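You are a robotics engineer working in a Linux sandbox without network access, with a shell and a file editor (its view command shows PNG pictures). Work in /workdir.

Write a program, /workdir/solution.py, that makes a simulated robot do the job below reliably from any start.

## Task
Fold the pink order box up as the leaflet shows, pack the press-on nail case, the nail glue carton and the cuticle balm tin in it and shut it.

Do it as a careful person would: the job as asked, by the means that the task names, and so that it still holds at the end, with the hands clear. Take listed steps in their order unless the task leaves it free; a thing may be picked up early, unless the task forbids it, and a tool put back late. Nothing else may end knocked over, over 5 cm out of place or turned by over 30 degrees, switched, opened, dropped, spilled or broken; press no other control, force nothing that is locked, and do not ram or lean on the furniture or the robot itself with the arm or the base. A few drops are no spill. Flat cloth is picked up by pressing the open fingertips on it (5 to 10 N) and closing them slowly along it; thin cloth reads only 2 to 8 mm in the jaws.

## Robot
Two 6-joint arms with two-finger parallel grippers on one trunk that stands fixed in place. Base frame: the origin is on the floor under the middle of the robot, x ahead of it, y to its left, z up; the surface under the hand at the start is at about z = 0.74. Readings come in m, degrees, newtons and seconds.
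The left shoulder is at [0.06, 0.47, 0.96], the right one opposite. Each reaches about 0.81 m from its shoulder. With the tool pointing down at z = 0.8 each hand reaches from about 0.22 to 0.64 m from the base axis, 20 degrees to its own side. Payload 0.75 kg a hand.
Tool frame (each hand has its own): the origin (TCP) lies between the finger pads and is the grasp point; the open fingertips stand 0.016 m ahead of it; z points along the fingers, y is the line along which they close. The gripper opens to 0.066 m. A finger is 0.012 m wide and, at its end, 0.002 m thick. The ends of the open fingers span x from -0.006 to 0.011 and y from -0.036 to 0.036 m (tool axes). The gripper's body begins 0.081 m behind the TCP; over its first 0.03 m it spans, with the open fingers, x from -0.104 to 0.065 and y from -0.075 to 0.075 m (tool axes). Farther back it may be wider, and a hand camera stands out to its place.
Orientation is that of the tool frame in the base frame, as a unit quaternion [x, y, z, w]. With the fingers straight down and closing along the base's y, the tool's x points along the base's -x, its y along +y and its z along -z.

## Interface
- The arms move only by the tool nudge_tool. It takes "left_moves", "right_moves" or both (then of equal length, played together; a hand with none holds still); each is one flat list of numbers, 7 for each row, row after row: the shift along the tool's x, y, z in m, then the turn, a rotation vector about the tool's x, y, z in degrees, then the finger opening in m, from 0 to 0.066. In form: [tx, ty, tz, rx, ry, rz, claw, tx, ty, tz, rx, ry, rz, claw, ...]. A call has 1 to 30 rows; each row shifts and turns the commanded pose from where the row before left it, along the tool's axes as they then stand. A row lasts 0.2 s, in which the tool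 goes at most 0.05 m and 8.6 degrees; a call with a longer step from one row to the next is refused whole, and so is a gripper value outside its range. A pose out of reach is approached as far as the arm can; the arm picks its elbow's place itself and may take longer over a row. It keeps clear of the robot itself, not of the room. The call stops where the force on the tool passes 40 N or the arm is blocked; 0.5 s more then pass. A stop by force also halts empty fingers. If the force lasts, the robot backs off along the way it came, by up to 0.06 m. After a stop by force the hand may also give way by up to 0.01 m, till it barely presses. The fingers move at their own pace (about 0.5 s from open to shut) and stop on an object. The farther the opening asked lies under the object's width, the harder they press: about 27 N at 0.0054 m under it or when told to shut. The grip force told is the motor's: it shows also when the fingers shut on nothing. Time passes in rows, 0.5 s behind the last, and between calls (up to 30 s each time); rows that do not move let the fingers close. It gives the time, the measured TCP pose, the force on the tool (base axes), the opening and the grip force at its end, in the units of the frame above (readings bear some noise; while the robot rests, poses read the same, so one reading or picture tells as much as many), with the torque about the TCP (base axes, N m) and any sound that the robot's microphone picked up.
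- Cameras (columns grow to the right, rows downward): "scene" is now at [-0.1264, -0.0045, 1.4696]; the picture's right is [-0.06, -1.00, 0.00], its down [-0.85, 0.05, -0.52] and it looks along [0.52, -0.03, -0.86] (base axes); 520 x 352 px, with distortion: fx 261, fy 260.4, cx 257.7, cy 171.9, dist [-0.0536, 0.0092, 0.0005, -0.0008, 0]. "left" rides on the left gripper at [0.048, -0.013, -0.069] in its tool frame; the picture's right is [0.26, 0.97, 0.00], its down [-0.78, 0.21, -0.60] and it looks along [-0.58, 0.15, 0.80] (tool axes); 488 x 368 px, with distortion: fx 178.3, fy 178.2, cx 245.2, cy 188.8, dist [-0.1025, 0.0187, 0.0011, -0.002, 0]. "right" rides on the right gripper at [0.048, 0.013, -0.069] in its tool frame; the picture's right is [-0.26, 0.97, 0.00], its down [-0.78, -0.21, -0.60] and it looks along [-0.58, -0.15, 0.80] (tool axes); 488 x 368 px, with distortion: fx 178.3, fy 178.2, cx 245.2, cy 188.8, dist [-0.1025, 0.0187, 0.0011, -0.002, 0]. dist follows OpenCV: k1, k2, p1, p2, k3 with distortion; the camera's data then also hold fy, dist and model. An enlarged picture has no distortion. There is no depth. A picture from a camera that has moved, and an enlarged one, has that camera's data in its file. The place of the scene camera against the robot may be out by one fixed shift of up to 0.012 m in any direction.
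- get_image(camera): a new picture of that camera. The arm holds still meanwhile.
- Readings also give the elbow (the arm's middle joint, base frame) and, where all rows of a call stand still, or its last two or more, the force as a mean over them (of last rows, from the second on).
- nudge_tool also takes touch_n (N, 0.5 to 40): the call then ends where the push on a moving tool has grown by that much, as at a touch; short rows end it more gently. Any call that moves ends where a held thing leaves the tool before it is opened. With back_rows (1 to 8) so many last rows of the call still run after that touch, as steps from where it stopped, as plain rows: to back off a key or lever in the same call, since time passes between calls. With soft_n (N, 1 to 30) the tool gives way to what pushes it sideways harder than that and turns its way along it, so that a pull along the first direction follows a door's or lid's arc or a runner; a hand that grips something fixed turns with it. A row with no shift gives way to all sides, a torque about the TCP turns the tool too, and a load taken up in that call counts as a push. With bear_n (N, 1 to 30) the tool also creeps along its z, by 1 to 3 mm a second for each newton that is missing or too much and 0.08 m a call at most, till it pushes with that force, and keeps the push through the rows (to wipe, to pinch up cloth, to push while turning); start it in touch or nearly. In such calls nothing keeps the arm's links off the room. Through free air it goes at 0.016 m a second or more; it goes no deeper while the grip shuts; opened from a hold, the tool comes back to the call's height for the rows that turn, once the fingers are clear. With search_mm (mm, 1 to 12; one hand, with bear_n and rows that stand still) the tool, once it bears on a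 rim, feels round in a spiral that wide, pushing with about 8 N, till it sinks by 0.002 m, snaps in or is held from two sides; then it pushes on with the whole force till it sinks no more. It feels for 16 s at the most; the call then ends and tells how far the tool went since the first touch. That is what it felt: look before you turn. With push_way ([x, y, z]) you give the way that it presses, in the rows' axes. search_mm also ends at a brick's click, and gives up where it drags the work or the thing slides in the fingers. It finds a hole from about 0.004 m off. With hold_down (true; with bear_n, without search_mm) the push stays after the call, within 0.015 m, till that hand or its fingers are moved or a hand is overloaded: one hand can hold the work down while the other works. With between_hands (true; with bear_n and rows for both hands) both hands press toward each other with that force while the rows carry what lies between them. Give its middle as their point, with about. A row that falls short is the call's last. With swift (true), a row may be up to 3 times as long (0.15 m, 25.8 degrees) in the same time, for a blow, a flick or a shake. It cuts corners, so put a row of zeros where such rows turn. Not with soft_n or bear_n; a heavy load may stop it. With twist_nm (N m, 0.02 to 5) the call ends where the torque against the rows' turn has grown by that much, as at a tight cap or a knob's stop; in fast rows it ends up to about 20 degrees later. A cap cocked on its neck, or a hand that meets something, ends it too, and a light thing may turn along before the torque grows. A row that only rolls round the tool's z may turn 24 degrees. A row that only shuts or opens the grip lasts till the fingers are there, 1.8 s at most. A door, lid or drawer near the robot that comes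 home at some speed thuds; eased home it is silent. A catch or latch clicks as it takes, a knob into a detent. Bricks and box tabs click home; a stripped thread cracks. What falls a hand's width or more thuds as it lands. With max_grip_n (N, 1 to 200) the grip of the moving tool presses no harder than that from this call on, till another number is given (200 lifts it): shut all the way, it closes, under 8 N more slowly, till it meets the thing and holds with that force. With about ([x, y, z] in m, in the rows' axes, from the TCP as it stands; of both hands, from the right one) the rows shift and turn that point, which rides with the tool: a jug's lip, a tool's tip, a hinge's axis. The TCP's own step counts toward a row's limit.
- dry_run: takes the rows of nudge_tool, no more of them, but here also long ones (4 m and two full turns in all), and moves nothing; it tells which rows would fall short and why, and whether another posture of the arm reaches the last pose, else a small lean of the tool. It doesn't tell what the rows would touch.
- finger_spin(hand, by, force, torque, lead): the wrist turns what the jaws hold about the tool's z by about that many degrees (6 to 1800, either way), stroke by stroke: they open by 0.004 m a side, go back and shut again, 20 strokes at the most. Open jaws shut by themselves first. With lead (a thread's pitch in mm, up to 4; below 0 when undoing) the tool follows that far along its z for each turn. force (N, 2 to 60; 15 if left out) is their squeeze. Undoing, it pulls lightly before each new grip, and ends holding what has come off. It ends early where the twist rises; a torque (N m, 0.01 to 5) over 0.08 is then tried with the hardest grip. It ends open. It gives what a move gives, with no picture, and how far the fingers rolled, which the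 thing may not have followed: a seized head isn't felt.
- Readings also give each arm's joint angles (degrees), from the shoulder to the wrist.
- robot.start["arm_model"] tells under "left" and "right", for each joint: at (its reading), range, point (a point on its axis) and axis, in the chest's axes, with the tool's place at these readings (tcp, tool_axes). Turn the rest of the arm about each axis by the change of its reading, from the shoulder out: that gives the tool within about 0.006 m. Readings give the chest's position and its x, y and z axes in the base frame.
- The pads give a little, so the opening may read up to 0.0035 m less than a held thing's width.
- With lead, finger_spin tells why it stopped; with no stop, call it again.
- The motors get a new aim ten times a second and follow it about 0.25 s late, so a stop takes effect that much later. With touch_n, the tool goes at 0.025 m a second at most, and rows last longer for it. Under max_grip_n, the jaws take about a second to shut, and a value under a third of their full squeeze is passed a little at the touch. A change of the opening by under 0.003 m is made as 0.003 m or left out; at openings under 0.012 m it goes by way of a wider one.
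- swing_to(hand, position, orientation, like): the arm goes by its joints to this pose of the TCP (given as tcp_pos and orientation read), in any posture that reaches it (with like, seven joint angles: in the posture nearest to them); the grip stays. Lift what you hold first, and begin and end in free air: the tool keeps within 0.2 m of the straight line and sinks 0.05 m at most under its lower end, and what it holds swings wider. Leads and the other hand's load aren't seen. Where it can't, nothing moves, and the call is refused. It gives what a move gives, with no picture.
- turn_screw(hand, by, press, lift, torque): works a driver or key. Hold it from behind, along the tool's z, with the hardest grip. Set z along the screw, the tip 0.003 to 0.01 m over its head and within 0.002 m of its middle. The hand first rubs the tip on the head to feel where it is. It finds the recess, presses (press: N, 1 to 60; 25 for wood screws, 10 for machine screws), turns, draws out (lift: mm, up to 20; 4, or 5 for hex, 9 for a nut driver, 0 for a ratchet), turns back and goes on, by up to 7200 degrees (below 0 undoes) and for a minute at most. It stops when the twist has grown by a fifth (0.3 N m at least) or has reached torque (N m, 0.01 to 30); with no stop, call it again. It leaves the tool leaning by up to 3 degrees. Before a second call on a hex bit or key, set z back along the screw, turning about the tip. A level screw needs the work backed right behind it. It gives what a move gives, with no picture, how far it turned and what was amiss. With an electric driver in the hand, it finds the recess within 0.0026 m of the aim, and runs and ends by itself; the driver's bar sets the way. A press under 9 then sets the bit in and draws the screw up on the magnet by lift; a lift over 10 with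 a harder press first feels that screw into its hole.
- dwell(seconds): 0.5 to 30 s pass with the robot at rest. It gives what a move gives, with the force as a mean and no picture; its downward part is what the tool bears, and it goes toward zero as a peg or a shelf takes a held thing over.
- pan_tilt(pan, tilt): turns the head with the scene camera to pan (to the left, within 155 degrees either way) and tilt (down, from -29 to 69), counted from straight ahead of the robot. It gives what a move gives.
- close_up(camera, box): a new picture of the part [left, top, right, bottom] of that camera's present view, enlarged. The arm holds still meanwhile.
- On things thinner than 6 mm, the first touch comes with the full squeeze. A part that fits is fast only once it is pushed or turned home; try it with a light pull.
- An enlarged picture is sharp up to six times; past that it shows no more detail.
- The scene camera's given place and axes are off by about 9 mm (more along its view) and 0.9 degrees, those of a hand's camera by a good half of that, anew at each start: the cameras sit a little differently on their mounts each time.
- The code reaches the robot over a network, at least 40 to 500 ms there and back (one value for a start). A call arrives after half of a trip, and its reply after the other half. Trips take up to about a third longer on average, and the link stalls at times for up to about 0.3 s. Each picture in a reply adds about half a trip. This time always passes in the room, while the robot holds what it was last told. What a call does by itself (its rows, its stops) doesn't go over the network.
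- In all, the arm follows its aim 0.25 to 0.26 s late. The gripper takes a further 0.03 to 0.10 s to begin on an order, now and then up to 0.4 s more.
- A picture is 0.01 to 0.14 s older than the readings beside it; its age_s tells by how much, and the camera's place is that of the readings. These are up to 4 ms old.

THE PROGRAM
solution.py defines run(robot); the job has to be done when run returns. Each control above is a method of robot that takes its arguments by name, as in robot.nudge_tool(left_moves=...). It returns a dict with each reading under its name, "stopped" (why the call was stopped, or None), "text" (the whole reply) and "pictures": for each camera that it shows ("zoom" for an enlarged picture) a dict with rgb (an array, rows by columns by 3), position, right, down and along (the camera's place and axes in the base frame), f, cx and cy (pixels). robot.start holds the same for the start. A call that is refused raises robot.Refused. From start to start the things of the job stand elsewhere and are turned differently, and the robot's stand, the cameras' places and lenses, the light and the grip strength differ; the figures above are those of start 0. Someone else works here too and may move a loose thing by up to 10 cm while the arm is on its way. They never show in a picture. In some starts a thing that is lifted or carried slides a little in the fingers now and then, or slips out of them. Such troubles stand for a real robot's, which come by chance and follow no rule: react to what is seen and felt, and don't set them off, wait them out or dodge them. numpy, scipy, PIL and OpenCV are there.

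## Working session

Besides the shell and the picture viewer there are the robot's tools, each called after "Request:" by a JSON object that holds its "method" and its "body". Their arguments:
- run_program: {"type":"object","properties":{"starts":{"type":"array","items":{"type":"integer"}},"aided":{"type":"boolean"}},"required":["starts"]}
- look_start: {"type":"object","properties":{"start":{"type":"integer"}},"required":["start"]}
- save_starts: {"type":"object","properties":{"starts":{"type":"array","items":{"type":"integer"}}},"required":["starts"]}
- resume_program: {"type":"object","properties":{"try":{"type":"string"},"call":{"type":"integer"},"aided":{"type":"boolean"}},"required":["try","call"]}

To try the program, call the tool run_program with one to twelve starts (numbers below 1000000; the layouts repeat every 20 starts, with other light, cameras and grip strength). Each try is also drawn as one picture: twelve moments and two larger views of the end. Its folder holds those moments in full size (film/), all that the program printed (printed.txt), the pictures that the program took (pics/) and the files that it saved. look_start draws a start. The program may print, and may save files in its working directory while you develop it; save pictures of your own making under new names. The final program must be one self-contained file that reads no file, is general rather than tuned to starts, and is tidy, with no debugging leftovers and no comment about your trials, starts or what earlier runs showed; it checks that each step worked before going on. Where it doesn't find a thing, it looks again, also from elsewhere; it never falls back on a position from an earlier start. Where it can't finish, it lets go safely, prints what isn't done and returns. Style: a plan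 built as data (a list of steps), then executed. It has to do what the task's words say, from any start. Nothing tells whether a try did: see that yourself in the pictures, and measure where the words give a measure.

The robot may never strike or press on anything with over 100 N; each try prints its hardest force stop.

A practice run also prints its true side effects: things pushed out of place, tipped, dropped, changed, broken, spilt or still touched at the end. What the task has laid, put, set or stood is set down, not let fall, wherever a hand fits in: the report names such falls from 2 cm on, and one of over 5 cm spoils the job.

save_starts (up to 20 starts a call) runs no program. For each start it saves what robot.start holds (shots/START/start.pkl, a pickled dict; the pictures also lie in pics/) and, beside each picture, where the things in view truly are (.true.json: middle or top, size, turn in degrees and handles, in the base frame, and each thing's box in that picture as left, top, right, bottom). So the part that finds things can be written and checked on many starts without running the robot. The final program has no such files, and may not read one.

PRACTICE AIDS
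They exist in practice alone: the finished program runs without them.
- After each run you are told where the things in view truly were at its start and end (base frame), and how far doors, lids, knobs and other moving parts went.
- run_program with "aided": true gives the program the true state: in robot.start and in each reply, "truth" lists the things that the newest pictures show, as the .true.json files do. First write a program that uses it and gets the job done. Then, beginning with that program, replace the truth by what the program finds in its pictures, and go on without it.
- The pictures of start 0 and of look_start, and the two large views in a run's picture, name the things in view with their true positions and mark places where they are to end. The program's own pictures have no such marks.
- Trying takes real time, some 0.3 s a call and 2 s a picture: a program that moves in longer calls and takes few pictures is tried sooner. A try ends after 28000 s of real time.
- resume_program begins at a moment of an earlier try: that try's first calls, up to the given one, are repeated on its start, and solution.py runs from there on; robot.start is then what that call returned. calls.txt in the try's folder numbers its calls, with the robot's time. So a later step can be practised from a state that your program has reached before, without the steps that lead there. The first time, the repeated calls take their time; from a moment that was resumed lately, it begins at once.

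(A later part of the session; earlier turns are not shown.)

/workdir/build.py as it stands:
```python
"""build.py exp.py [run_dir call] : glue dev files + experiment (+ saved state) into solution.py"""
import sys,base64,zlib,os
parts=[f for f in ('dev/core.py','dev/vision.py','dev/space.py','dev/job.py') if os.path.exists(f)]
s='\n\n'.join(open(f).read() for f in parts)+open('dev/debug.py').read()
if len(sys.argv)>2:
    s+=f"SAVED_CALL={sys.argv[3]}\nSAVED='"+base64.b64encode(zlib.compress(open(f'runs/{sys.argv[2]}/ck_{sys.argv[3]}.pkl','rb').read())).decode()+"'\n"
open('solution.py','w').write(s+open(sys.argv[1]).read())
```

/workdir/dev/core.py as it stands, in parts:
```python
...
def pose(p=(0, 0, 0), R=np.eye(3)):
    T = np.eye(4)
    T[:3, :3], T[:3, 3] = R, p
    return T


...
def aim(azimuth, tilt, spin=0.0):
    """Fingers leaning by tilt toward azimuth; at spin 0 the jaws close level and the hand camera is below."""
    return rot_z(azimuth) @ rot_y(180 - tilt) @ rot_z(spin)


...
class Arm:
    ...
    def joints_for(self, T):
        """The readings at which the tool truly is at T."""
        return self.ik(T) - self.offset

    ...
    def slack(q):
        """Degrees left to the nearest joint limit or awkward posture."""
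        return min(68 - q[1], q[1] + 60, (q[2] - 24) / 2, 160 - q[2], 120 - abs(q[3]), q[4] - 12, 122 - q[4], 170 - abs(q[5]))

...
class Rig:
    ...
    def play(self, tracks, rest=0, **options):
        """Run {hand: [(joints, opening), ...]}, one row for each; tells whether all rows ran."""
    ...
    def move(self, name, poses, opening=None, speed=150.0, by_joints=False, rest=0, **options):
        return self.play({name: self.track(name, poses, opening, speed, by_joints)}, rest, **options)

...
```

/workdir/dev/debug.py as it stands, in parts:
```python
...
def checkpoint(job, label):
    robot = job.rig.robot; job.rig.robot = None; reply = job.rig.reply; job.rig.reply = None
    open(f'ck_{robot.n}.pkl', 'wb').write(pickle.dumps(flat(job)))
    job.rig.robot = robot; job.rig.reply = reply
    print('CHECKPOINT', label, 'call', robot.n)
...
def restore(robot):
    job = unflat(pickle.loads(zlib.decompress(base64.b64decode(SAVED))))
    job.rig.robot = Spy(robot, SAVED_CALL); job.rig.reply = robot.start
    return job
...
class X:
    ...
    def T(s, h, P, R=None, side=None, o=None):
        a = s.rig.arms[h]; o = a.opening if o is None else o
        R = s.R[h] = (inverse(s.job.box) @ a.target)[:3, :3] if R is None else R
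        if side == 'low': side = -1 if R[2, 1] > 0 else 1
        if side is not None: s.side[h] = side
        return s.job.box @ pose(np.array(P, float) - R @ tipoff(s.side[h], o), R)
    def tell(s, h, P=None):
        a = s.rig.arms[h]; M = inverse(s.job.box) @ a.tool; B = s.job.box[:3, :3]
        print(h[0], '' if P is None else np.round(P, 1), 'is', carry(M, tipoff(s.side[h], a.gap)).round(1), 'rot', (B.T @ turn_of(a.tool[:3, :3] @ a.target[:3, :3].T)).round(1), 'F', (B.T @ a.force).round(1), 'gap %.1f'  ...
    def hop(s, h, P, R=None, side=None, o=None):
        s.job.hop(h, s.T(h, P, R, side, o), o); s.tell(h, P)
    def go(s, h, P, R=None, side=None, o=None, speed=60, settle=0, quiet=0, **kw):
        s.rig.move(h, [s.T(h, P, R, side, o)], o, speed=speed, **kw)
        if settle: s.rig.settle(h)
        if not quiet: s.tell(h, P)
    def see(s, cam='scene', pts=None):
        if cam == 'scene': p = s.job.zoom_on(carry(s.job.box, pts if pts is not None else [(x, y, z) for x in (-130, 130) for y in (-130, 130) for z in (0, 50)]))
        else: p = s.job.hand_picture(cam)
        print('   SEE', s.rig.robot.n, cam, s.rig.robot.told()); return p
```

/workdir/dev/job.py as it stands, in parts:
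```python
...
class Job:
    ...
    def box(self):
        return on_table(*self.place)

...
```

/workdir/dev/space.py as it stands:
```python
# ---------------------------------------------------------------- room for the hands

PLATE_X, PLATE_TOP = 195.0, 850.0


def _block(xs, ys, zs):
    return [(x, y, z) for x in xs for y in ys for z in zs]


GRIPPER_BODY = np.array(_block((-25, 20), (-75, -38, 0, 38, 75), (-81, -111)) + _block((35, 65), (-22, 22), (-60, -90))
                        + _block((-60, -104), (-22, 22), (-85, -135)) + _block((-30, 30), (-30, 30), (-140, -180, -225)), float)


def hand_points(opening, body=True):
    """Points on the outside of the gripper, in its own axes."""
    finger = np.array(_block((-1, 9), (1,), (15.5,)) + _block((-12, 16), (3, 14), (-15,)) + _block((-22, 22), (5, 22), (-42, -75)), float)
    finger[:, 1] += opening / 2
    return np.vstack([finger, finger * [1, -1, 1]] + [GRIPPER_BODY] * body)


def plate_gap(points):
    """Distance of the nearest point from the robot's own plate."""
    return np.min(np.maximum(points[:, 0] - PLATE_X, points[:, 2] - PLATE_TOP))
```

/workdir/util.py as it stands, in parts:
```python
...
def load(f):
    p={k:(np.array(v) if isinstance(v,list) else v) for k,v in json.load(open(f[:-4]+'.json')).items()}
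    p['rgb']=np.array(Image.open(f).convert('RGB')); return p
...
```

```bash
cd /workdir && cat dev/vision.py
```

```text
# ---------------------------------------------------------------- the blank

CARD = 3.0
SIDE_X, WALL_Y, EAR_Y, WALL = 81.5, 66.6, 63.2, 47.1


def _panels():
    """name: (parent, point on the crease, crease axis, outline, which outline edges are cut), all lying flat."""
    def both(half):
        return half + [(-x, y) for x, y in half[::-1]]

    panels = {
        "base": (None, (0, 0), (1, 0), both([(81.5, -66.6), (81.5, 66.6)]), "----"),
        "front": ("base", (0, -66.6), (-1, 0), both([(81.5, -113.6), (81.5, -66.6)]), "c-c-"),
        "top": ("front", (0, -113.6), (-1, 0), both([(78.6, -120.4), (78.6, -113.6)]), "c-c-"),
        "inner": ("top", (0, -120.4), (-1, 0),
                  both([(27, -163.8), (29, -166.9), (60, -166.9), (62, -163.8), (76.1, -163.8), (78.6, -120.4)]), "ccccc-cccccc"),
        "back": ("base", (0, 66.6), (1, 0), both([(81.5, 66.6), (81.5, 113.7)]), "c-c-"),
        "lid": ("back", (0, 113.7), (1, 0), both([(77, 113.7), (77, 236.5)]), "----"),
        "flap": ("lid", (0, 236.5), (1, 0), both([(71.2, 236.5), (60.8, 274.9)]), "ccc-")}
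    for hand, s in (("left", -1), ("right", 1)):
        for name, parent, at, axis, outline, cuts in (
                ("side", "base", (81.5, 0), (0, -s), [(81.5, -63.2), (128.7, -63.2), (128.7, 63.2), (81.5, 63.2)], "-c--"),
                ("front ear", hand + " side", (0, -63.2), (-1, 0),
                 [(83.2, -121.8), (117, -121.8), (126.8, -101), (126.8, -63.2), (83.2, -63.2)], "ccc-c"),
                ("back ear", hand + " side", (0, 63.2), (1, 0),
                 [(83.2, 63.2), (126.6, 63.2), (126.6, 98), (117, 116.5), (83.2, 116.5)], "-cccc"),
                ("wing", "lid", (77, 0), (0, -s),
                 [(77, 119), (87, 122.5), (97, 131.6), (108, 148), (115.6, 163), (115.6, 215.2), (77, 229.3)], "cccccc-")):
            panels[f"{hand} {name}"] = (parent, (s * at[0], at[1]), axis, [(s * x, y) for x, y in outline], cuts)
    return panels


PANELS = _panels()
CREASES = [name for name in PANELS if name != "base"]


def panel_poses(angles):
    """For each panel the motion that takes it from the flat blank to where it is."""
    poses = {"base": np.eye(4)}
    for name in CREASES:
        parent, at, axis = PANELS[name][:3]
        R = rot_vec(np.array([*axis, 0.0]) * angles.get(name, 0.0))
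        at = np.array([*at, CARD / 2])
        poses[name] = poses[parent] @ pose(at - R @ at, R)
    return poses


def edge_samples(name, step, kinds="c"):
    """Points along a panel's edges, with the outward normal of each."""
    outline, cuts = np.array(PANELS[name][3], float), PANELS[name][4]
    points, normals = [], []
    for a, b, cut in zip(outline, np.roll(outline, -1, 0), cuts):
        length = np.linalg.norm(b - a)
        if cut not in kinds or length < 8:
            continue
        along = (b - a) / length
        normal = np.array([along[1], -along[0]])
        normal *= np.sign(normal @ (a - outline.mean(0)))
        count = max(1, int((length - 4) / step))
        for u in (np.arange(count) + 0.5) / count:
            points.append([*(a + along * (2 + u * (length - 4))), CARD])
            normals.append([*normal, 0])
    return np.array(points).reshape(-1, 3), np.array(normals).reshape(-1, 3)


def in_blank(points):
    found = np.zeros(len(points), bool)
    for panel in PANELS.values():
        outline = np.array(panel[3], np.float32)
        found |= [cv2.pointPolygonTest(outline, (float(x), float(y)), False) >= 0 for x, y in points[:, :2]]
    return found


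def _flat_outline():
    points, normals = (np.vstack(part) for part in zip(*(edge_samples(name, 6) for name in PANELS)))
    free = ~(in_blank(points + 4 * normals) | in_blank(points + 9 * normals))
    return points[free], normals[free]


FLAT_POINTS, FLAT_NORMALS = _flat_outline()


def on_table(x, y, yaw):
    return pose([x, y, TABLE_Z], rot_z(yaw))


# ---------------------------------------------------------------- pictures

class Picture:
    """One picture with its lens. Camera poses have x to the right, y down and z along the view."""

    def __init__(self, data):
        self.rgb = np.asarray(data["rgb"])
        self.focal = np.array([data["f"], data.get("fy", data["f"])], float)
        self.centre = np.array([data["cx"], data["cy"]], float)
        self.dist = np.array(data.get("dist", np.zeros(5)), float)
        axes = np.stack([data["right"], data["down"], data["along"]], 1)
        self.given = pose(np.array(data["position"]) * 1000, Rotation.from_matrix(axes).as_matrix())
        self.camera = self.given

    @property
    def grey(self):
        return self.rgb.astype(np.float32).mean(2)

    @property
    def magenta(self):
        return self.rgb.astype(np.float32) @ np.array([1, -2, 1], np.float32)

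    def project(self, points, camera=None):
        """Pixels of the points, and which of them lie in the picture."""
        d = carry(inverse(self.camera if camera is None else camera), points)
        x, y = np.moveaxis(d[..., :2] / np.maximum(d[..., 2:], 0.1), -1, 0)
        k1, k2, p1, p2, _ = self.dist
        r2 = x * x + y * y
        gain = 1 + k1 * np.minimum(r2, 4) + k2 * np.minimum(r2, 4) ** 2
        uv = np.stack([x * gain + 2 * p1 * x * y + p2 * (r2 + 2 * x * x), y * gain + p1 * (r2 + 2 * y * y) + 2 * p2 * x * y], -1)
        uv = uv * self.focal + self.centre
        size = np.array(self.rgb.shape[1::-1])
        return uv, (d[..., 2] > 10) & (r2 < 4) & np.all((uv > 3) & (uv < size - 4), -1)

    def top_view(self, xs, ys, z, frame=np.eye(4)):
        """The level plane at height z of the frame, as an array [x, y]; black where it is not in the picture."""
        X, Y = np.meshgrid(xs, ys, indexing="ij")
        uv, seen = self.project(carry(frame, np.stack([X, Y, np.full(X.shape, float(z))], -1)))
        uv = np.clip(uv, -9, 9999).astype(np.float32)
        return cv2.remap(self.rgb, uv[..., 0], uv[..., 1], cv2.INTER_LINEAR).astype(np.float32) * seen[..., None]

    def profiles(self, layers, points, along, outward, reach):
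        """Cuts through the layers across the picture of each edge point, at half-pixel steps."""
        uv, seen = self.project(points)
        t = self.project(points + 0.5 * along)[0] - uv
        t /= np.linalg.norm(t, axis=1)[:, None] + 1e-9
        n = np.stack([t[:, 1], -t[:, 0]], 1)
        n *= np.where(np.sum((self.project(points + 0.5 * outward)[0] - uv) * n, 1) < 0, -1, 1)[:, None]
        steps = np.arange(-reach - 4, reach + 4.01, 0.5)
        grid = uv[:, None, None] + steps[:, None, None] * n[:, None, None] + np.array([-1.5, 0, 1.5])[:, None] * t[:, None, None]
        cuts = [map_coordinates(layer, [grid[..., 1], grid[..., 0]], order=1, mode="nearest").mean(2) for layer in layers]
        return uv, n, seen, cuts


def shifted(cuts, by):
    return cuts[:, 8 + by:cuts.shape[1] - 8 + by]


def drop(cuts):
    return shifted(cuts, -2) - shifted(cuts, 2) + 0.5 * (shifted(cuts, -1) - shifted(cuts, 1))


def best_step(score, allowed):
    """Offset in pixels and height of the highest allowed peak of each row."""
    peak = np.zeros_like(allowed)
    peak[:, 1:-1] = (score[:, 1:-1] >= score[:, :-2]) & (score[:, 1:-1] >= score[:, 2:])
    height = np.where(peak & allowed, score, 0)
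    rows, k = np.arange(len(score)), np.clip(height.argmax(1), 1, score.shape[1] - 2)
    a, b, c = score[rows, k - 1], score[rows, k], score[rows, k + 1]
    fine = np.clip(0.5 * (a - c) / np.minimum(a - 2 * b + c, -1e-3), -1, 1)
    return (k + fine - (score.shape[1] - 1) / 2) / 2, height.max(1)


def pink_edges(picture, points, outward, reach):
    """Where pink ends against something that is not the robot, near each point of a flat outline."""
    uv, n, seen, (m, v) = picture.profiles((picture.magenta, picture.grey), points, np.cross(outward, [0, 0, 1]), outward, reach)
    inside = shifted(m, -6)
    allowed = (shifted(v, 8) > 0.35 * shifted(v, -8)) & (inside > 0.1 * shifted(v, -6)) & (inside > 15) & (shifted(m, 6) < 0.45 * inside)
    offset, height = best_step(drop(m), allowed)
    return seen & (height > 12), uv + offset[:, None] * n, n


def pink_mask(view):
    grey = view.mean(2)
    return (view @ np.array([1, -2, 1], np.float32) > np.minimum(0.18 * grey, 22)) & (grey > 60) & (view[..., 0] > view[..., 2])


def find_flat_blank(picture, near=None):
    """Rough place of the flat blank and the share of it that was seen, by trying its outline at every turn."""
    step, half = 4.0, 76
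    if near is None:
        xs, ys, yaws = np.arange(-200, 1100, step), np.arange(-950, 950, step), np.arange(-180, 180, 3.0)
    else:
        around = np.arange(-half - 14, half + 15) * step
        xs, ys, yaws = near[0] + around, near[1] + around, near[2] + np.arange(-8, 9, 2.0)
    view = picture.top_view(xs, ys, TABLE_Z + CARD)
    votes = np.where(pink_mask(view), 1, np.where(view.mean(2) > 70, -1, 0)).astype(np.float32)
    place, share = near, 0.0
    for yaw in yaws:
        shape = np.zeros((2 * half + 1,) * 2, np.uint8)
        for panel in PANELS.values():
            corners = np.array(panel[3]) @ rot_z(yaw)[:2, :2].T / step + half
            cv2.fillPoly(shape, [np.round(corners[:, ::-1] * 16).astype(np.int32)], 1, shift=4)
        rim = cv2.dilate(shape, np.ones((9, 9), np.uint8)) - shape
        score = cv2.matchTemplate(votes, shape.astype(np.float32) - rim, cv2.TM_CCORR)
        i, j = np.unravel_index(score.argmax(), score.shape)
        if score[i, j] / shape.sum() > share:
            place, share = np.array([xs[i + half], ys[j + half], yaw]), score[i, j] / shape.sum()
    return place, share


# ---------------------------------------------------------------- calibration

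FINGER = np.array([[-0.9, -0.15, 15.5], [9.0, -0.15, 15.5], [-0.9, 1.3, 15.5], [9.0, 1.3, 15.5],
                   [-11.9, 2.9, -15], [15.3, 2.9, -15], [-11.9, 14.05, -15], [15.3, 14.05, -15]])


def finger_edges(picture, mount, gap, reach):
    """The outline of both fingertips in a hand's picture: tool points, where they are seen and the normals there."""
    points, along, outward = [], [], []
    for side in (-1, 1):
        corners = (FINGER + [0, gap / 2, 0]) * [1, side, 1]
        d = carry(inverse(mount), corners)
        hull = list(cv2.convexHull((1000 * d[:, :2] / d[:, 2:]).astype(np.float32), returnPoints=False).ravel())
        for a, b in zip(hull, hull[1:] + hull[:1]):
            if (a, b).count(5) or min(a, b) >= 4 or abs(a - b) == 2:
                continue
            for u in np.linspace(0.15, 0.85, 8 if max(a, b) >= 4 else 3):
                points.append(corners[a] + u * (corners[b] - corners[a]))
                along.append((corners[b] - corners[a]) / 30)
                outward.append((points[-1] - corners.mean(0)) / 10)
    points, camera = np.array(points), picture.camera
    picture.camera = mount
    uv, n, seen, (v,) = picture.profiles((picture.grey,), points, np.array(along), np.array(outward), reach)
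    picture.camera = camera
    offset, height = best_step(-drop(v), (shifted(v, -6) < 0.6 * shifted(v, 6)) & (shifted(v, 6) > 60))
    found = seen & (height > 30)
    return points[found], (uv + offset[:, None] * n)[found], n[found]


def robust_fit(residuals, start, scale):
    return least_squares(residuals, start, loss="soft_l1" if scale > 1 else "cauchy", f_scale=scale, max_nfev=25, x_scale="jac").x


def place_camera(picture, place, reaches=(14, 10, 6, 3, 2)):
    """Refine a picture's camera pose against the flat blank; returns the edges that agree with it."""
    blank = on_table(*place)
    picture.camera = blank @ inverse(on_table(*find_flat_blank(picture, place)[0])) @ picture.camera
    points, outward = carry(blank, FLAT_POINTS), FLAT_NORMALS @ blank[:3, :3].T
    first, x = picture.camera, np.zeros(6)
    for reach in reaches:
        found, seen_at, n = pink_edges(picture, points, outward, reach)

        def misses(x):
            return np.sum((picture.project(points[found], nudged(first, x))[0] - seen_at[found]) * n[found], 1)

        x = robust_fit(lambda x: np.r_[misses(x), x / [10, 10, 10, 3, 3, 3]], x, max(0.4, reach / 8))
        picture.camera = nudged(first, x)
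    keep = np.abs(misses(x)) < 1
    return FLAT_POINTS[found][keep], seen_at[found][keep], n[found][keep]


def calibrate(arms, place, scene_views, hand_views):
    """Fit the blank's place, the joint offsets and all camera mounts to the views of the flat blank.

    scene_views holds (picture, edges), hand_views (hand, joints, picture, edges, finger edges).
    Returns the blank's place, the scene camera's correction and the median miss of each hand view in pixels."""
    spread = np.r_[[30, 30, 5], [7, 7, 12, 0.6, 0.6, 0.6], np.tile([1, 0.7, 0.7, 2.5, 1.5, 3, 6, 6, 8, 0.35, 0.35, 0.35], 2)]
    part = {"left": slice(9, 21), "right": slice(21, 33)}

    def across(picture, camera, points, seen_at, n):
        return np.sum((picture.project(points, camera)[0] - seen_at) * n, 1)

    def misses(x):
        blank = on_table(*(place + x[:3]))
        out = [across(picture, nudged(picture.given, x[3:9]), carry(blank, edges[0]), *edges[1:]) for picture, edges in scene_views]
        for k, (name, q, picture, edges, fingers) in enumerate(hand_views):
            own = x[part[name]]
            mount = nudged(CAMERA_MOUNT[name], own[6:])
            camera = arms[name].fk(q + own[:6] + x[33 + 6 * k:39 + 6 * k]) @ mount
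            out.append(np.r_[across(picture, camera, carry(blank, edges[0]), *edges[1:]), across(picture, mount, *fingers)])
        return out

    spread = np.r_[spread, np.tile([0.06, 0.1, 0.1, 0.15, 0.15, 0.15], len(hand_views))]
    x = np.zeros(len(spread))
    for scale in (6, 3, 1, 0.5, 0.5):
        r = np.concatenate(misses(x))
        J = np.stack([(np.concatenate(misses(x + 0.01 * e)) - r) / 0.01 for e in np.eye(len(x))], 1)
        weight = 1 / (1 + (r / scale) ** 2) if scale < 6 else np.ones(len(r))
        x -= np.linalg.solve(J.T @ (J * weight[:, None]) + np.diag(spread ** -2.0), J.T @ (r * weight) + x / spread ** 2)
    for name, arm in arms.items():
        arm.offset, arm.mount = x[part[name]][:6], nudged(CAMERA_MOUNT[name], x[part[name]][6:])
    return place + x[:3], x[3:9], x[33:].reshape(-1, 6), [np.median(np.abs(r)) for r in misses(x)]
```

```bash
cd /workdir && cat dev/job.py dev/debug.py e.py
```

```text
# ---------------------------------------------------------------- the job

PARK = {"left": pose([300, 400, 1010], aim(0, 0)), "right": pose([290, -400, 1020], aim(0, 0))}
CRUISE_Z = 900.0


class Job:
    def __init__(self, robot):
        self.rig = Rig(robot)
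        self.place = None
        self.angles = dict.fromkeys(CREASES, 0.0)
        self.scene_fix = np.zeros(6)

    @property
    def box(self):
        return on_table(*self.place)

    def scene(self, box=None):
        robot = self.rig.robot
        reply = robot.get_image(camera="scene") if box is None else robot.close_up(camera="scene", box=[int(v) for v in box])
        picture = Picture(next(iter(reply["pictures"].values())))
        picture.camera = nudged(picture.given, self.scene_fix)
        return picture

    def zoom_on(self, points, margin=6):
        uv = self.overview.project(points)[0]
        size = np.array(self.overview.rgb.shape[1::-1])
        span = min(1.0, np.max((np.ptp(uv, axis=0) + 2 * margin) / size))
        half = max(span, 1 / 6) * size / 2
        middle = np.clip((uv.min(0) + uv.max(0)) / 2, half, size - half)
        return self.scene(np.round(np.r_[middle - half, middle + half]))

    def hand_picture(self, name):
        arm = self.rig.arms[name]
        picture = Picture(self.rig.robot.get_image(camera=name)["pictures"][name])
        picture.camera = arm.tool @ arm.mount
        return picture

    def park(self, name):
        arm = self.rig.arms[name]
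        self.rig.move(name, [PARK[name]], OPEN, speed=220, by_joints=True)

    def find_blank(self):
        for name in HANDS:
            self.park(name)
            self.rig.read(self.rig.robot.swing_to(hand=name, position=list(PARK[name][:3, 3] / 1000), orientation=[0, 1, 0, 0]))
            arm = self.rig.arms[name]
            arm.told, arm.goal, arm.lead = PARK[name], arm.ik(PARK[name]), np.zeros(6)
        self.rig.robot.pan_tilt(pan=0, tilt=56)
        self.overview = self.scene()
        self.place, share = find_flat_blank(self.overview)

    def survey_poses(self, name, count=6):
        """Poses over the blank that tell most about the arm's errors."""
        arm, rng = self.rig.arms[name], np.random.default_rng(0)
        lens = Picture(self.rig.robot.start["pictures"][name])
        points = carry(self.box, FLAT_POINTS[::3])
        choices = []
        for _ in range(6000):
            q = np.r_[0, 0, 0, rng.uniform(-50, 50), rng.uniform(25, 110), rng.uniform(-130, 130)]
            wrist = carry(self.box, rng.uniform([-300, -300, 150], [300, 200, 340]))
            q[:3] = arm.ik(pose(wrist + [0, 0, WRIST_TO_TCP]))[:3]
            T = arm.fk(q)
            hand = carry(T, hand_points(OPEN))
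            if arm.slack(q) < 4 or hand[:, 2].min() < TABLE_Z + 60 or plate_gap(hand) < 35 or T[2, 2] > -0.5:
                continue
            if carry(inverse(self.box), hand)[:, 1].max() > 230:
                continue
            uv, seen = lens.project(points, T @ arm.mount)
            seen &= (uv[:, 1] < 0.5 * lens.rgb.shape[0]) | (np.abs(uv[:, 0] - lens.centre[0]) < 50)
            if seen.mean() > 0.45 and np.linalg.norm(T[:3, 3] - self.box[:3, 3]) < 260:
                J = [inverse(T) @ arm.fk(q + e) for e in np.eye(6)]
                J = np.array([np.r_[d[:3, 3], 3 * turn_of(d[:3, :3])] for d in J]).T
                J = np.hstack([J, np.eye(6)[:, 3:] * 3, np.vstack([T[:2, :3].T, np.zeros((3, 2))])])
                choices.append((q, seen.mean() * J.T @ J))
            if len(choices) == 150:
                break
        known, chosen = np.eye(11), []
        for _ in range(min(count, len(choices))):
            q, gain = choices.pop(int(np.argmax([np.linalg.slogdet(known + gain)[1] for _, gain in choices])))
            known = known + gain
            chosen.append(q)
        return [arm.fk(q) for q in sorted(chosen, key=lambda q: q[5])]

    def hop(self, name, T, opening=None, height=CRUISE_Z):
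        arm = self.rig.arms[name]
        qa, qb = arm.goal + arm.offset, arm.ik(T)
        way = []
        for t in (0.25, 0.5, 0.75):
            M = arm.fk(qa + (qb - qa) * t)
            M[2, 3] += max(0, TABLE_Z + 70 - carry(M, hand_points(OPEN))[:, 2].min())
            way.append(M if arm.slack(arm.joints_for(M)) > 0 else arm.fk(qa + (qb - qa) * t))
        return self.rig.move(name, way + [T], opening, speed=220, by_joints=True, rest=2)

    def calibrate(self):
        close = self.zoom_on(carry(self.box, FLAT_POINTS))
        scene_views = [(close, place_camera(close, self.place))]
        hand_views = []
        for name in HANDS:
            arm = self.rig.arms[name]
            for k, T in enumerate(self.survey_poses(name)):
                self.hop(name, T, (OPEN, 45.0)[k % 2])
                self.rig.read(self.rig.robot.dwell(seconds=1.0))
                picture = self.hand_picture(name)
                hand_views.append((name, arm.q, arm.gap, picture, place_camera(picture, self.place)))
            self.hop(name, PARK[name], OPEN)
        place = self.place
        for reach in (0, 5, 2):
            views = [(name, q, picture, edges, finger_edges(picture, self.rig.arms[name].mount, gap, reach or 20) if reach else (np.zeros((0, 3)), np.zeros((0, 2)), np.zeros((0, 2))))
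                     for name, q, gap, picture, edges in hand_views]
            self.place, self.scene_fix, play, misses = calibrate(self.rig.arms, place, scene_views, views)
            print('cal', reach, self.place, self.scene_fix, np.array(misses))
            for arm in self.rig.arms.values(): print('   ', arm.offset, arm.mount[:3, 3], turn_of(inverse(CAMERA_MOUNT[arm.name])[:3, :3] @ arm.mount[:3, :3]))
        print([(len(v[3][0]), len(v[4][0])) for v in views]); print('play rms', play.std(0))
        self.overview.camera = nudged(self.overview.given, self.scene_fix)

# ---- development aids
import pickle, base64, zlib
np.set_printoptions(precision=2, suppress=True, linewidth=170)
class Spy:
    def __init__(self, robot, n=0):
        self._r, self.n, self.start, self.Refused, self.truth = robot, n, robot.start, robot.Refused, {}
    def __getattr__(self, name):
        f = getattr(self._r, name)
        def call(**kw):
            r = f(**kw); self.n += 1
            for t in r.get('truth', []) if r.get('pictures') else []: self.truth[t['name']] = dict(t, n=self.n)
            extra = [l for l in r['text'].split('\n') if not l.startswith(('left_', 'right_', 'chest', 'head', 'time_s', 'taken', 'stops so far')) and 'joints allow' not in l]
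            if extra and name not in ('close_up', 'get_image'): print('   #', self.n, extra)
            return r
        return call
    def told(self):
        out = []
        for k, t in self.truth.items():
            if t['n'] != self.n: continue
            if k == 'pink order box': out.append(f"box {t['centre']} {t['yaw']} tilt {t['tilt']}")
            elif 'now' in t and abs(t['now']) > 0.5: out.append(f"{k[15:]} {t['now']}")
        return '; '.join(out)
def checkpoint(job, label):
    robot = job.rig.robot; job.rig.robot = None; reply = job.rig.reply; job.rig.reply = None
    open(f'ck_{robot.n}.pkl', 'wb').write(pickle.dumps(flat(job)))
    job.rig.robot = robot; job.rig.reply = reply
    print('CHECKPOINT', label, 'call', robot.n)
def flat(o):
    if type(o).__module__ not in ('builtins', 'numpy') and hasattr(o, '__dict__'): return ('@', type(o).__name__, flat(o.__dict__))
    if isinstance(o, dict): return {k: flat(v) for k, v in o.items()}
    if isinstance(o, list): return [flat(v) for v in o]
    return o
def unflat(o):
    if isinstance(o, tuple) and len(o) == 3 and isinstance(o[0], str) and o[0] == '@':
        x = object.__new__(globals()[o[1]]); x.__dict__.update(unflat(o[2])); return x
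    if isinstance(o, dict): return {k: unflat(v) for k, v in o.items()}
    if isinstance(o, list): return [unflat(v) for v in o]
    return o
def restore(robot):
    job = unflat(pickle.loads(zlib.decompress(base64.b64decode(SAVED))))
    job.rig.robot = Spy(robot, SAVED_CALL); job.rig.reply = robot.start
    return job
def tipoff(side, o): return np.array([4, side * (o / 2 + 0.6), 15.5])
class X:
    def __init__(s, job): s.job = job; s.rig = job.rig; s.side = {'left': 0, 'right': 0}; s.R = {}
    def T(s, h, P, R=None, side=None, o=None):
        a = s.rig.arms[h]; o = a.opening if o is None else o
        R = s.R[h] = (inverse(s.job.box) @ a.target)[:3, :3] if R is None else R
        if side == 'low': side = -1 if R[2, 1] > 0 else 1
        if side is not None: s.side[h] = side
        return s.job.box @ pose(np.array(P, float) - R @ tipoff(s.side[h], o), R)
    def tell(s, h, P=None):
        a = s.rig.arms[h]; M = inverse(s.job.box) @ a.tool; B = s.job.box[:3, :3]
        print(h[0], '' if P is None else np.round(P, 1), 'is', carry(M, tipoff(s.side[h], a.gap)).round(1), 'rot', (B.T @ turn_of(a.tool[:3, :3] @ a.target[:3, :3].T)).round(1), 'F', (B.T @ a.force).round(1), 'gap %.1f' % a.gap)
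    def hop(s, h, P, R=None, side=None, o=None):
        s.job.hop(h, s.T(h, P, R, side, o), o); s.tell(h, P)
    def go(s, h, P, R=None, side=None, o=None, speed=60, settle=0, quiet=0, **kw):
        s.rig.move(h, [s.T(h, P, R, side, o)], o, speed=speed, **kw)
        if settle: s.rig.settle(h)
        if not quiet: s.tell(h, P)
    def see(s, cam='scene', pts=None):
        if cam == 'scene': p = s.job.zoom_on(carry(s.job.box, pts if pts is not None else [(x, y, z) for x in (-130, 130) for y in (-130, 130) for z in (0, 50)]))
        else: p = s.job.hand_picture(cam)
        print('   SEE', s.rig.robot.n, cam, s.rig.robot.told()); return p
def run(robot):
    job=restore(robot); x=X(job); a=job.rig.arms['right']
    x.go('right',[150,0,25])
    job.place=job.place+[3,-4,0.6]
    x.go('right',[134,0,8],aim(180,12,90),'low',settle=1)
    for z in (4,2,0):
        x.go('right',[134,0,z],speed=15,rest=1)
    x.see('right')
    for X_ in (128,124):
        x.go('right',[X_,0,0],speed=15,rest=1)
    x.see('right'); x.tell('left')
    for X_,z in ((123,5),(121,10),(118,16),(110,24),(98,28),(84,28)):
        x.go('right',[X_,0,z],speed=20); x.see('right')
    x.see(); x.tell('left')
    checkpoint(job,'up')
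    x.go('right',[140,0,28],speed=40); x.see('right'); job.rig.robot.dwell(seconds=10); x.see('right')
```

View /workdir/start0/pics/000_scene.png

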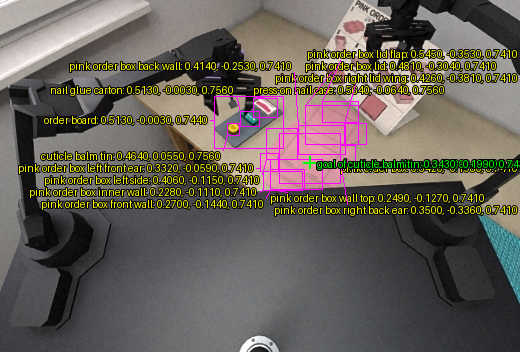

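```bash
cd /workdir && ls runs/009_start19 runs/009_start19/pics v | head -80 && cat runs/009_start19/printed.txt | cut -c1-220 | head -80; python3 -c "
import json
d=json.load(open('shots/0/000_scene.true.json')) if False else None
"; ls shots/0 shots/0/*
```

```text
runs/009_start19:
calls.txt
ck_89.pkl
film
film.png
pics
printed.txt
solution.py

runs/009_start19/pics:
097_right.json
097_right.png
100_right.json
100_right.png
102_right.json
102_right.png
104_right.json
104_right.png
107_right.json
107_right.png
109_right.json
109_right.png
111_right.json
111_right.png
113_right.json
113_right.png
114_zoom.json
114_zoom.png
116_right.json
116_right.png
119_right.json
119_right.png

v:
a.png
all0.png
all1.png
b.png
r [150   0  25] is [148.8   0.5  25.3] rot [-0.1  0.2  0. ] F [-6.2  2.9 -5.2] gap 65.9
r [134   0   8] is [134.   -0.9   6.7] rot [-0.3 -0.1 -0.1] F [-0.  -0.6 -3.8] gap 65.9
r [134   0   4] is [131.7  -0.7   5.2] rot [-0.1  0.4 -0.2] F [ 6.8 -1.5  2.5] gap 65.9
r [134   0   2] is [131.5  -0.8   4.4] rot [-0.   0.5 -0.2] F [ 3.6 -0.6  3.1] gap 65.9
r [134   0   0] is [132.2  -0.9   1.3] rot [-0.2  0.3 -0.2] F [ 9.5 -2.   5.1] gap 65.9
   SEE 73 right box [0.362, 0.092, 0.741] -106.0 tilt 0
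r [128   0   0] is [128.9   0.1   1.3] rot [-0.1 -0.2 -0.3] F [11.1 -2.8  4.6] gap 65.9
r [124   0   0] is [128.    0.4   1.2] rot [-0.1 -0.6 -0.3] F [14.9 -3.5  6.7] gap 65.9
   SEE 76 right box [0.362, 0.092, 0.741] -106.0 tilt 0
l  is [-44.2   1.4   4.7] rot [ 0.3 -0.7  1. ] F [-3.2 -4.4 11.6] gap 65.9
r [123   0   5] is [127.9   0.7   2.9] rot [-0.2 -1.   0.1] F [ 7.8 -1.4 -3.6] gap 65.9
   SEE 78 right box [0.362, 0.092, 0.741] -106.0 tilt 0; right side 2.3
r [121   0  10] is [127.4   2.3   6.3] rot [-0.2 -1.3 -0.1] F [ 4.9 -0.3 -4.3] gap 65.9
   SEE 80 right box [0.363, 0.092, 0.742] -106.0 tilt 0; right side 6.0
r [118   0  16] is [126.7   3.3   9.4] rot [-0.  -1.7  0. ] F [ 7.8 -0.3 -5.8] gap 65.9
   SEE 82 right box [0.364, 0.092, 0.742] -105.0 tilt 0; right side 10.0
r [110   0  24] is [110.5  -0.3  23. ] rot [ 0.1 -0.2 -0. ] F [ 9.7 -3.   0.9] gap 65.9
   SEE 84 right box [0.366, 0.094, 0.741] -104.0 tilt 0
r [98  0 28] is [98.4  1.7 28.5] rot [ 0.1 -0.1 -0.2] F [10.9 -2.7  0.8] gap 65.9
   SEE 86 right box [0.366, 0.094, 0.741] -104.0 tilt 0
r [84  0 28] is [83.7  0.7 27.9] rot [-0.1 -0.1 -0. ] F [12.2 -2.7  1.9] gap 65.9
   SEE 88 right box [0.366, 0.094, 0.741] -104.0 tilt 0
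   SEE 89 scene box [0.366, 0.094, 0.741] -104.0 tilt 0
l  is [-46.2   3.7   4.8] rot [ 0.3 -0.7  1.5] F [-4.  -4.7 13.4] gap 65.9
CHECKPOINT up call 89
r [140   0  28] is [140.5  -2.2  25.6] rot [-0.2 -0.4 -0.1] F [-10.5   2.9  -4. ] gap 65.9
   SEE 91 right box [0.366, 0.094, 0.741] -104.0 tilt 0
   SEE 93 right box [0.367, 0.094, 0.741] -104.0 tilt 0
shots/0/start.pkl

shots/0:
pics
start.pkl

shots/0/pics:
000_left.json
000_left.png
000_left.true.json
000_right.json
000_right.png
000_right.true.json
000_scene.json
000_scene.png
000_scene.true.json
```

```bash
cd /workdir && python3 -c "
import json
d=json.load(open('shots/19/pics/000_scene.true.json'))
for t in (d if isinstance(d,list) else d.get('things',d)): print(t)
"; ls pics runs/00[2345]*/pics | head -80
```

```text
{'name': 'pink order box', 'centre': [0.359, 0.096, 0.741], 'size': [0.163, 0.133, 0.003], 'yaw': -107.0, 'tilt': 0, 'foot_top_z': [0.74, 0.743], 'box': [289, 149, 348, 200]}
{'name': 'press-on nail case', 'centre': [0.453, 0.309, 0.756], 'size': [0.08, 0.045, 0.017], 'yaw': -89.0, 'tilt': 0, 'foot_top_z': [0.748, 0.765], 'box': [267, 122, 290, 138]}
{'name': 'pink order box inside', 'top': [0.361, 0.095, 0.743], 'size': [0.136, 0.096], 'yaw': -107.0}
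{'name': 'nail glue carton', 'centre': [0.373, 0.308, 0.756], 'size': [0.07, 0.026, 0.017], 'yaw': -89.0, 'tilt': 0, 'foot_top_z': [0.748, 0.765], 'box': [259, 137, 278, 151]}
{'name': 'cuticle balm tin', 'centre': [0.298, 0.307, 0.756], 'size': [0.042, 0.042, 0.017], 'yaw': -89.0, 'tilt': 0, 'foot_top_z': [0.748, 0.765], 'box': [252, 152, 264, 164]}
{'name': 'pink order box right front ear', 'centre': [0.241, 0.021, 0.741], 'handles': [[0.22, 0.032, 0.741]], 'moves': 'turns', 'axis': [0.28, 0.96, 0.0], 'pivot': [0.268, 0.012, 0.741], 'now': -0.0, 'shut_open': [90.0, 0.0], 'box': [315, 200, 335, 217]}
{'name': 'pink order box right side', 'centre': [0.329, -0.005, 0.741], 'moves': 'turns', 'axis': [-0.96, 0.28, 0.0], 'pivot': [0.336, 0.018, 0.741], 'now': -0.0, 'shut_open': [90.0, 0.0], 'box': [325, 177, 359, 209]}
{'name': 'pink order box front wall', 'centre': [0.273, 0.121, 0.741], 'moves': 'turns', 'axis': [0.28, 0.96, 0.0], 'pivot': [0.295, 0.115, 0.741], 'now': -0.0, 'shut_open': [90.0, 0.0], 'box': [279, 169, 324, 210]}
{'name': 'pink order box wall top', 'centre': [0.247, 0.129, 0.741], 'moves': 'turns', 'axis': [0.28, 0.96, 0.0], 'pivot': [0.25, 0.128, 0.741], 'now': -0.0, 'shut_open': [90.0, 0.0], 'box': [278, 178, 314, 210]}
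{'name': 'pink order box inner wall', 'centre': [0.221, 0.137, 0.741], 'handles': [[0.207, 0.141, 0.741]], 'moves': 'turns', 'axis': [0.28, 0.96, 0.0], 'pivot': [0.244, 0.13, 0.741], 'now': 0.0, 'shut_open': [90.0, 0.0], 'box': [269, 179, 312, 209]}
{'name': 'pink order box right back ear', 'centre': [0.415, -0.03, 0.741], 'handles': [[0.436, -0.032, 0.741]], 'moves': 'turns', 'axis': [-0.28, -0.96, 0.0], 'pivot': [0.39, -0.024, 0.741], 'now': 0.0, 'shut_open': [90.0, 0.0], 'box': [348, 168, 365, 185]}
{'name': 'pink order box back wall', 'centre': [0.446, 0.07, 0.741], 'moves': 'turns', 'axis': [-0.28, -0.96, 0.0], 'pivot': [0.423, 0.077, 0.741], 'now': -0.0, 'shut_open': [90.0, 0.0], 'box': [313, 142, 356, 176]}
{'name': 'pink order box left front ear', 'centre': [0.3, 0.223, 0.741], 'handles': [[0.276, 0.22, 0.741]], 'moves': 'turns', 'axis': [0.28, 0.96, 0.0], 'pivot': [0.329, 0.215, 0.741], 'now': -0.0, 'shut_open': [90.0, 0.0], 'box': [270, 161, 288, 178]}
{'name': 'pink order box left side', 'centre': [0.389, 0.196, 0.741], 'moves': 'turns', 'axis': [0.96, -0.28, 0.0], 'pivot': [0.382, 0.174, 0.741], 'now': -0.0, 'shut_open': [90.0, 0.0], 'box': [280, 143, 313, 168]}
{'name': 'order board', 'centre': [0.373, 0.308, 0.744], 'size': [0.12, 0.24, 0.008], 'yaw': -89.0, 'tilt': 0, 'foot_top_z': [0.74, 0.748], 'box': [237, 120, 296, 176]}
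{'name': 'pink order box right lid wing', 'centre': [0.503, -0.046, 0.741], 'handles': [[0.509, -0.062, 0.741]], 'moves': 'turns', 'axis': [-0.96, 0.28, 0.0], 'pivot': [0.505, -0.028, 0.741], 'now': 0.0, 'shut_open': [90.0, 0.0], 'box': [356, 151, 374, 168]}
pics:

runs/002_start19/pics:
000_left.json
000_left.png
000_right.json
000_right.png
000_scene.json
000_scene.png
002_scene.json
002_scene.png
003_zoom.json
003_zoom.png
004_zoom.json
004_zoom.png
005_zoom.json
005_zoom.png
006_zoom.json
006_zoom.png
007_zoom.json
007_zoom.png
008_zoom.json
008_zoom.png
009_zoom.json
009_zoom.png

runs/003_start19/pics:
000_left.json
000_left.png
000_right.json
000_right.png
000_scene.json
000_scene.png
037_scene.json
037_scene.png
038_zoom.json
038_zoom.png
040_right.json
040_right.png
043_right.json
043_right.png
044_scene.json
044_scene.png
045_zoom.json
045_zoom.png
046_zoom.json
046_zoom.png
047_zoom.json
047_zoom.png
048_zoom.json
048_zoom.png
049_zoom.json
049_zoom.png
050_zoom.json
050_zoom.png

runs/004_start19/pics:
000_left.json
000_left.png
000_right.json
000_right.png
000_scene.json
000_scene.png
003_scene.json
003_scene.png
004_zoom.json
004_zoom.png
005_zoom.json
005_zoom.png
007_left.json
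007_left.png
008_zoom.json
008_zoom.png
011_left.json
011_left.png
012_zoom.json
012_zoom.png
015_left.json
015_left.png
016_zoom.json
```

View /workdir/runs/009_start19/film.png

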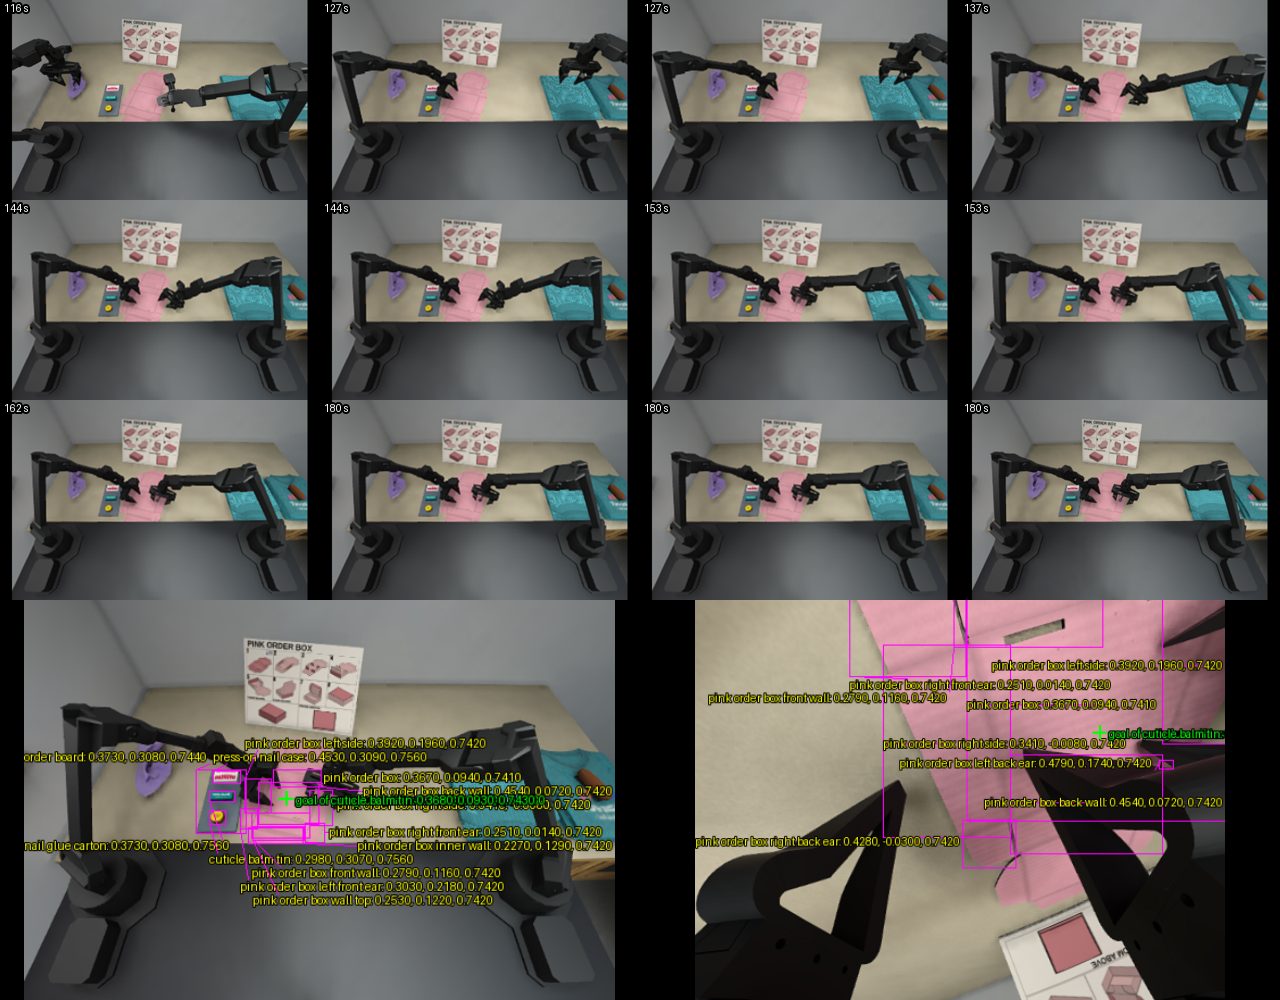

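```bash
cd /workdir && cat > e.py <<'EOF'
def best_spin(job,h,az,tilts,P,spins=(90,-90)):
    a=job.rig.arms[h]
    sl=[min(a.slack(a.joints_for(job.box@pose(P,aim(az,t,s)))) for t in tilts) for s in spins]
    print('slack',sl); return spins[int(np.argmax(sl))]
def run(robot):
    job=restore(robot); x=X(job); a=job.rig.arms['right']; h='right'
    s=best_spin(job,h,0,(-3,25,50),[90,0,20])
    side=-1 if aim(0,20,s)[2,1]>0 else 1
    for top in (25,50):
        x.hop(h,[66,0,40],aim(0,-2.5,s),side,66)
        x.go(h,[66,0,8],settle=1)
        x.go(h,[66,0,0],speed=15,rest=1); x.see(h)
        checkpoint(job,'down')
        job.rig.play({h:[(a.goal,40)]},rest=6,max_grip_n=4); x.tell(h); x.see(h)
        g=a.gap
        for t in (3,8,15,25,35,43,50):
            if t>top: break
            x.go(h,[66+(66-g)/2,0,0],aim(0,t,s),o=g,quiet=1,speed=30) if 0 else job.rig.move(h,[x.T(h,[66+(66-g)/2,0,0],aim(0,t,s),side,g)],speed=30,rest=1)
            x.tell(h); x.see(h)
        x.see()
        job.rig.play({h:[(a.goal,66)]},rest=3); x.see(h)
        x.go(h,[50,0,40]); x.see(h); job.rig.robot.dwell(seconds=10); x.see(h)
EOF
python3 build.py e.py 007_start5 50
```

```text
(no output)
```

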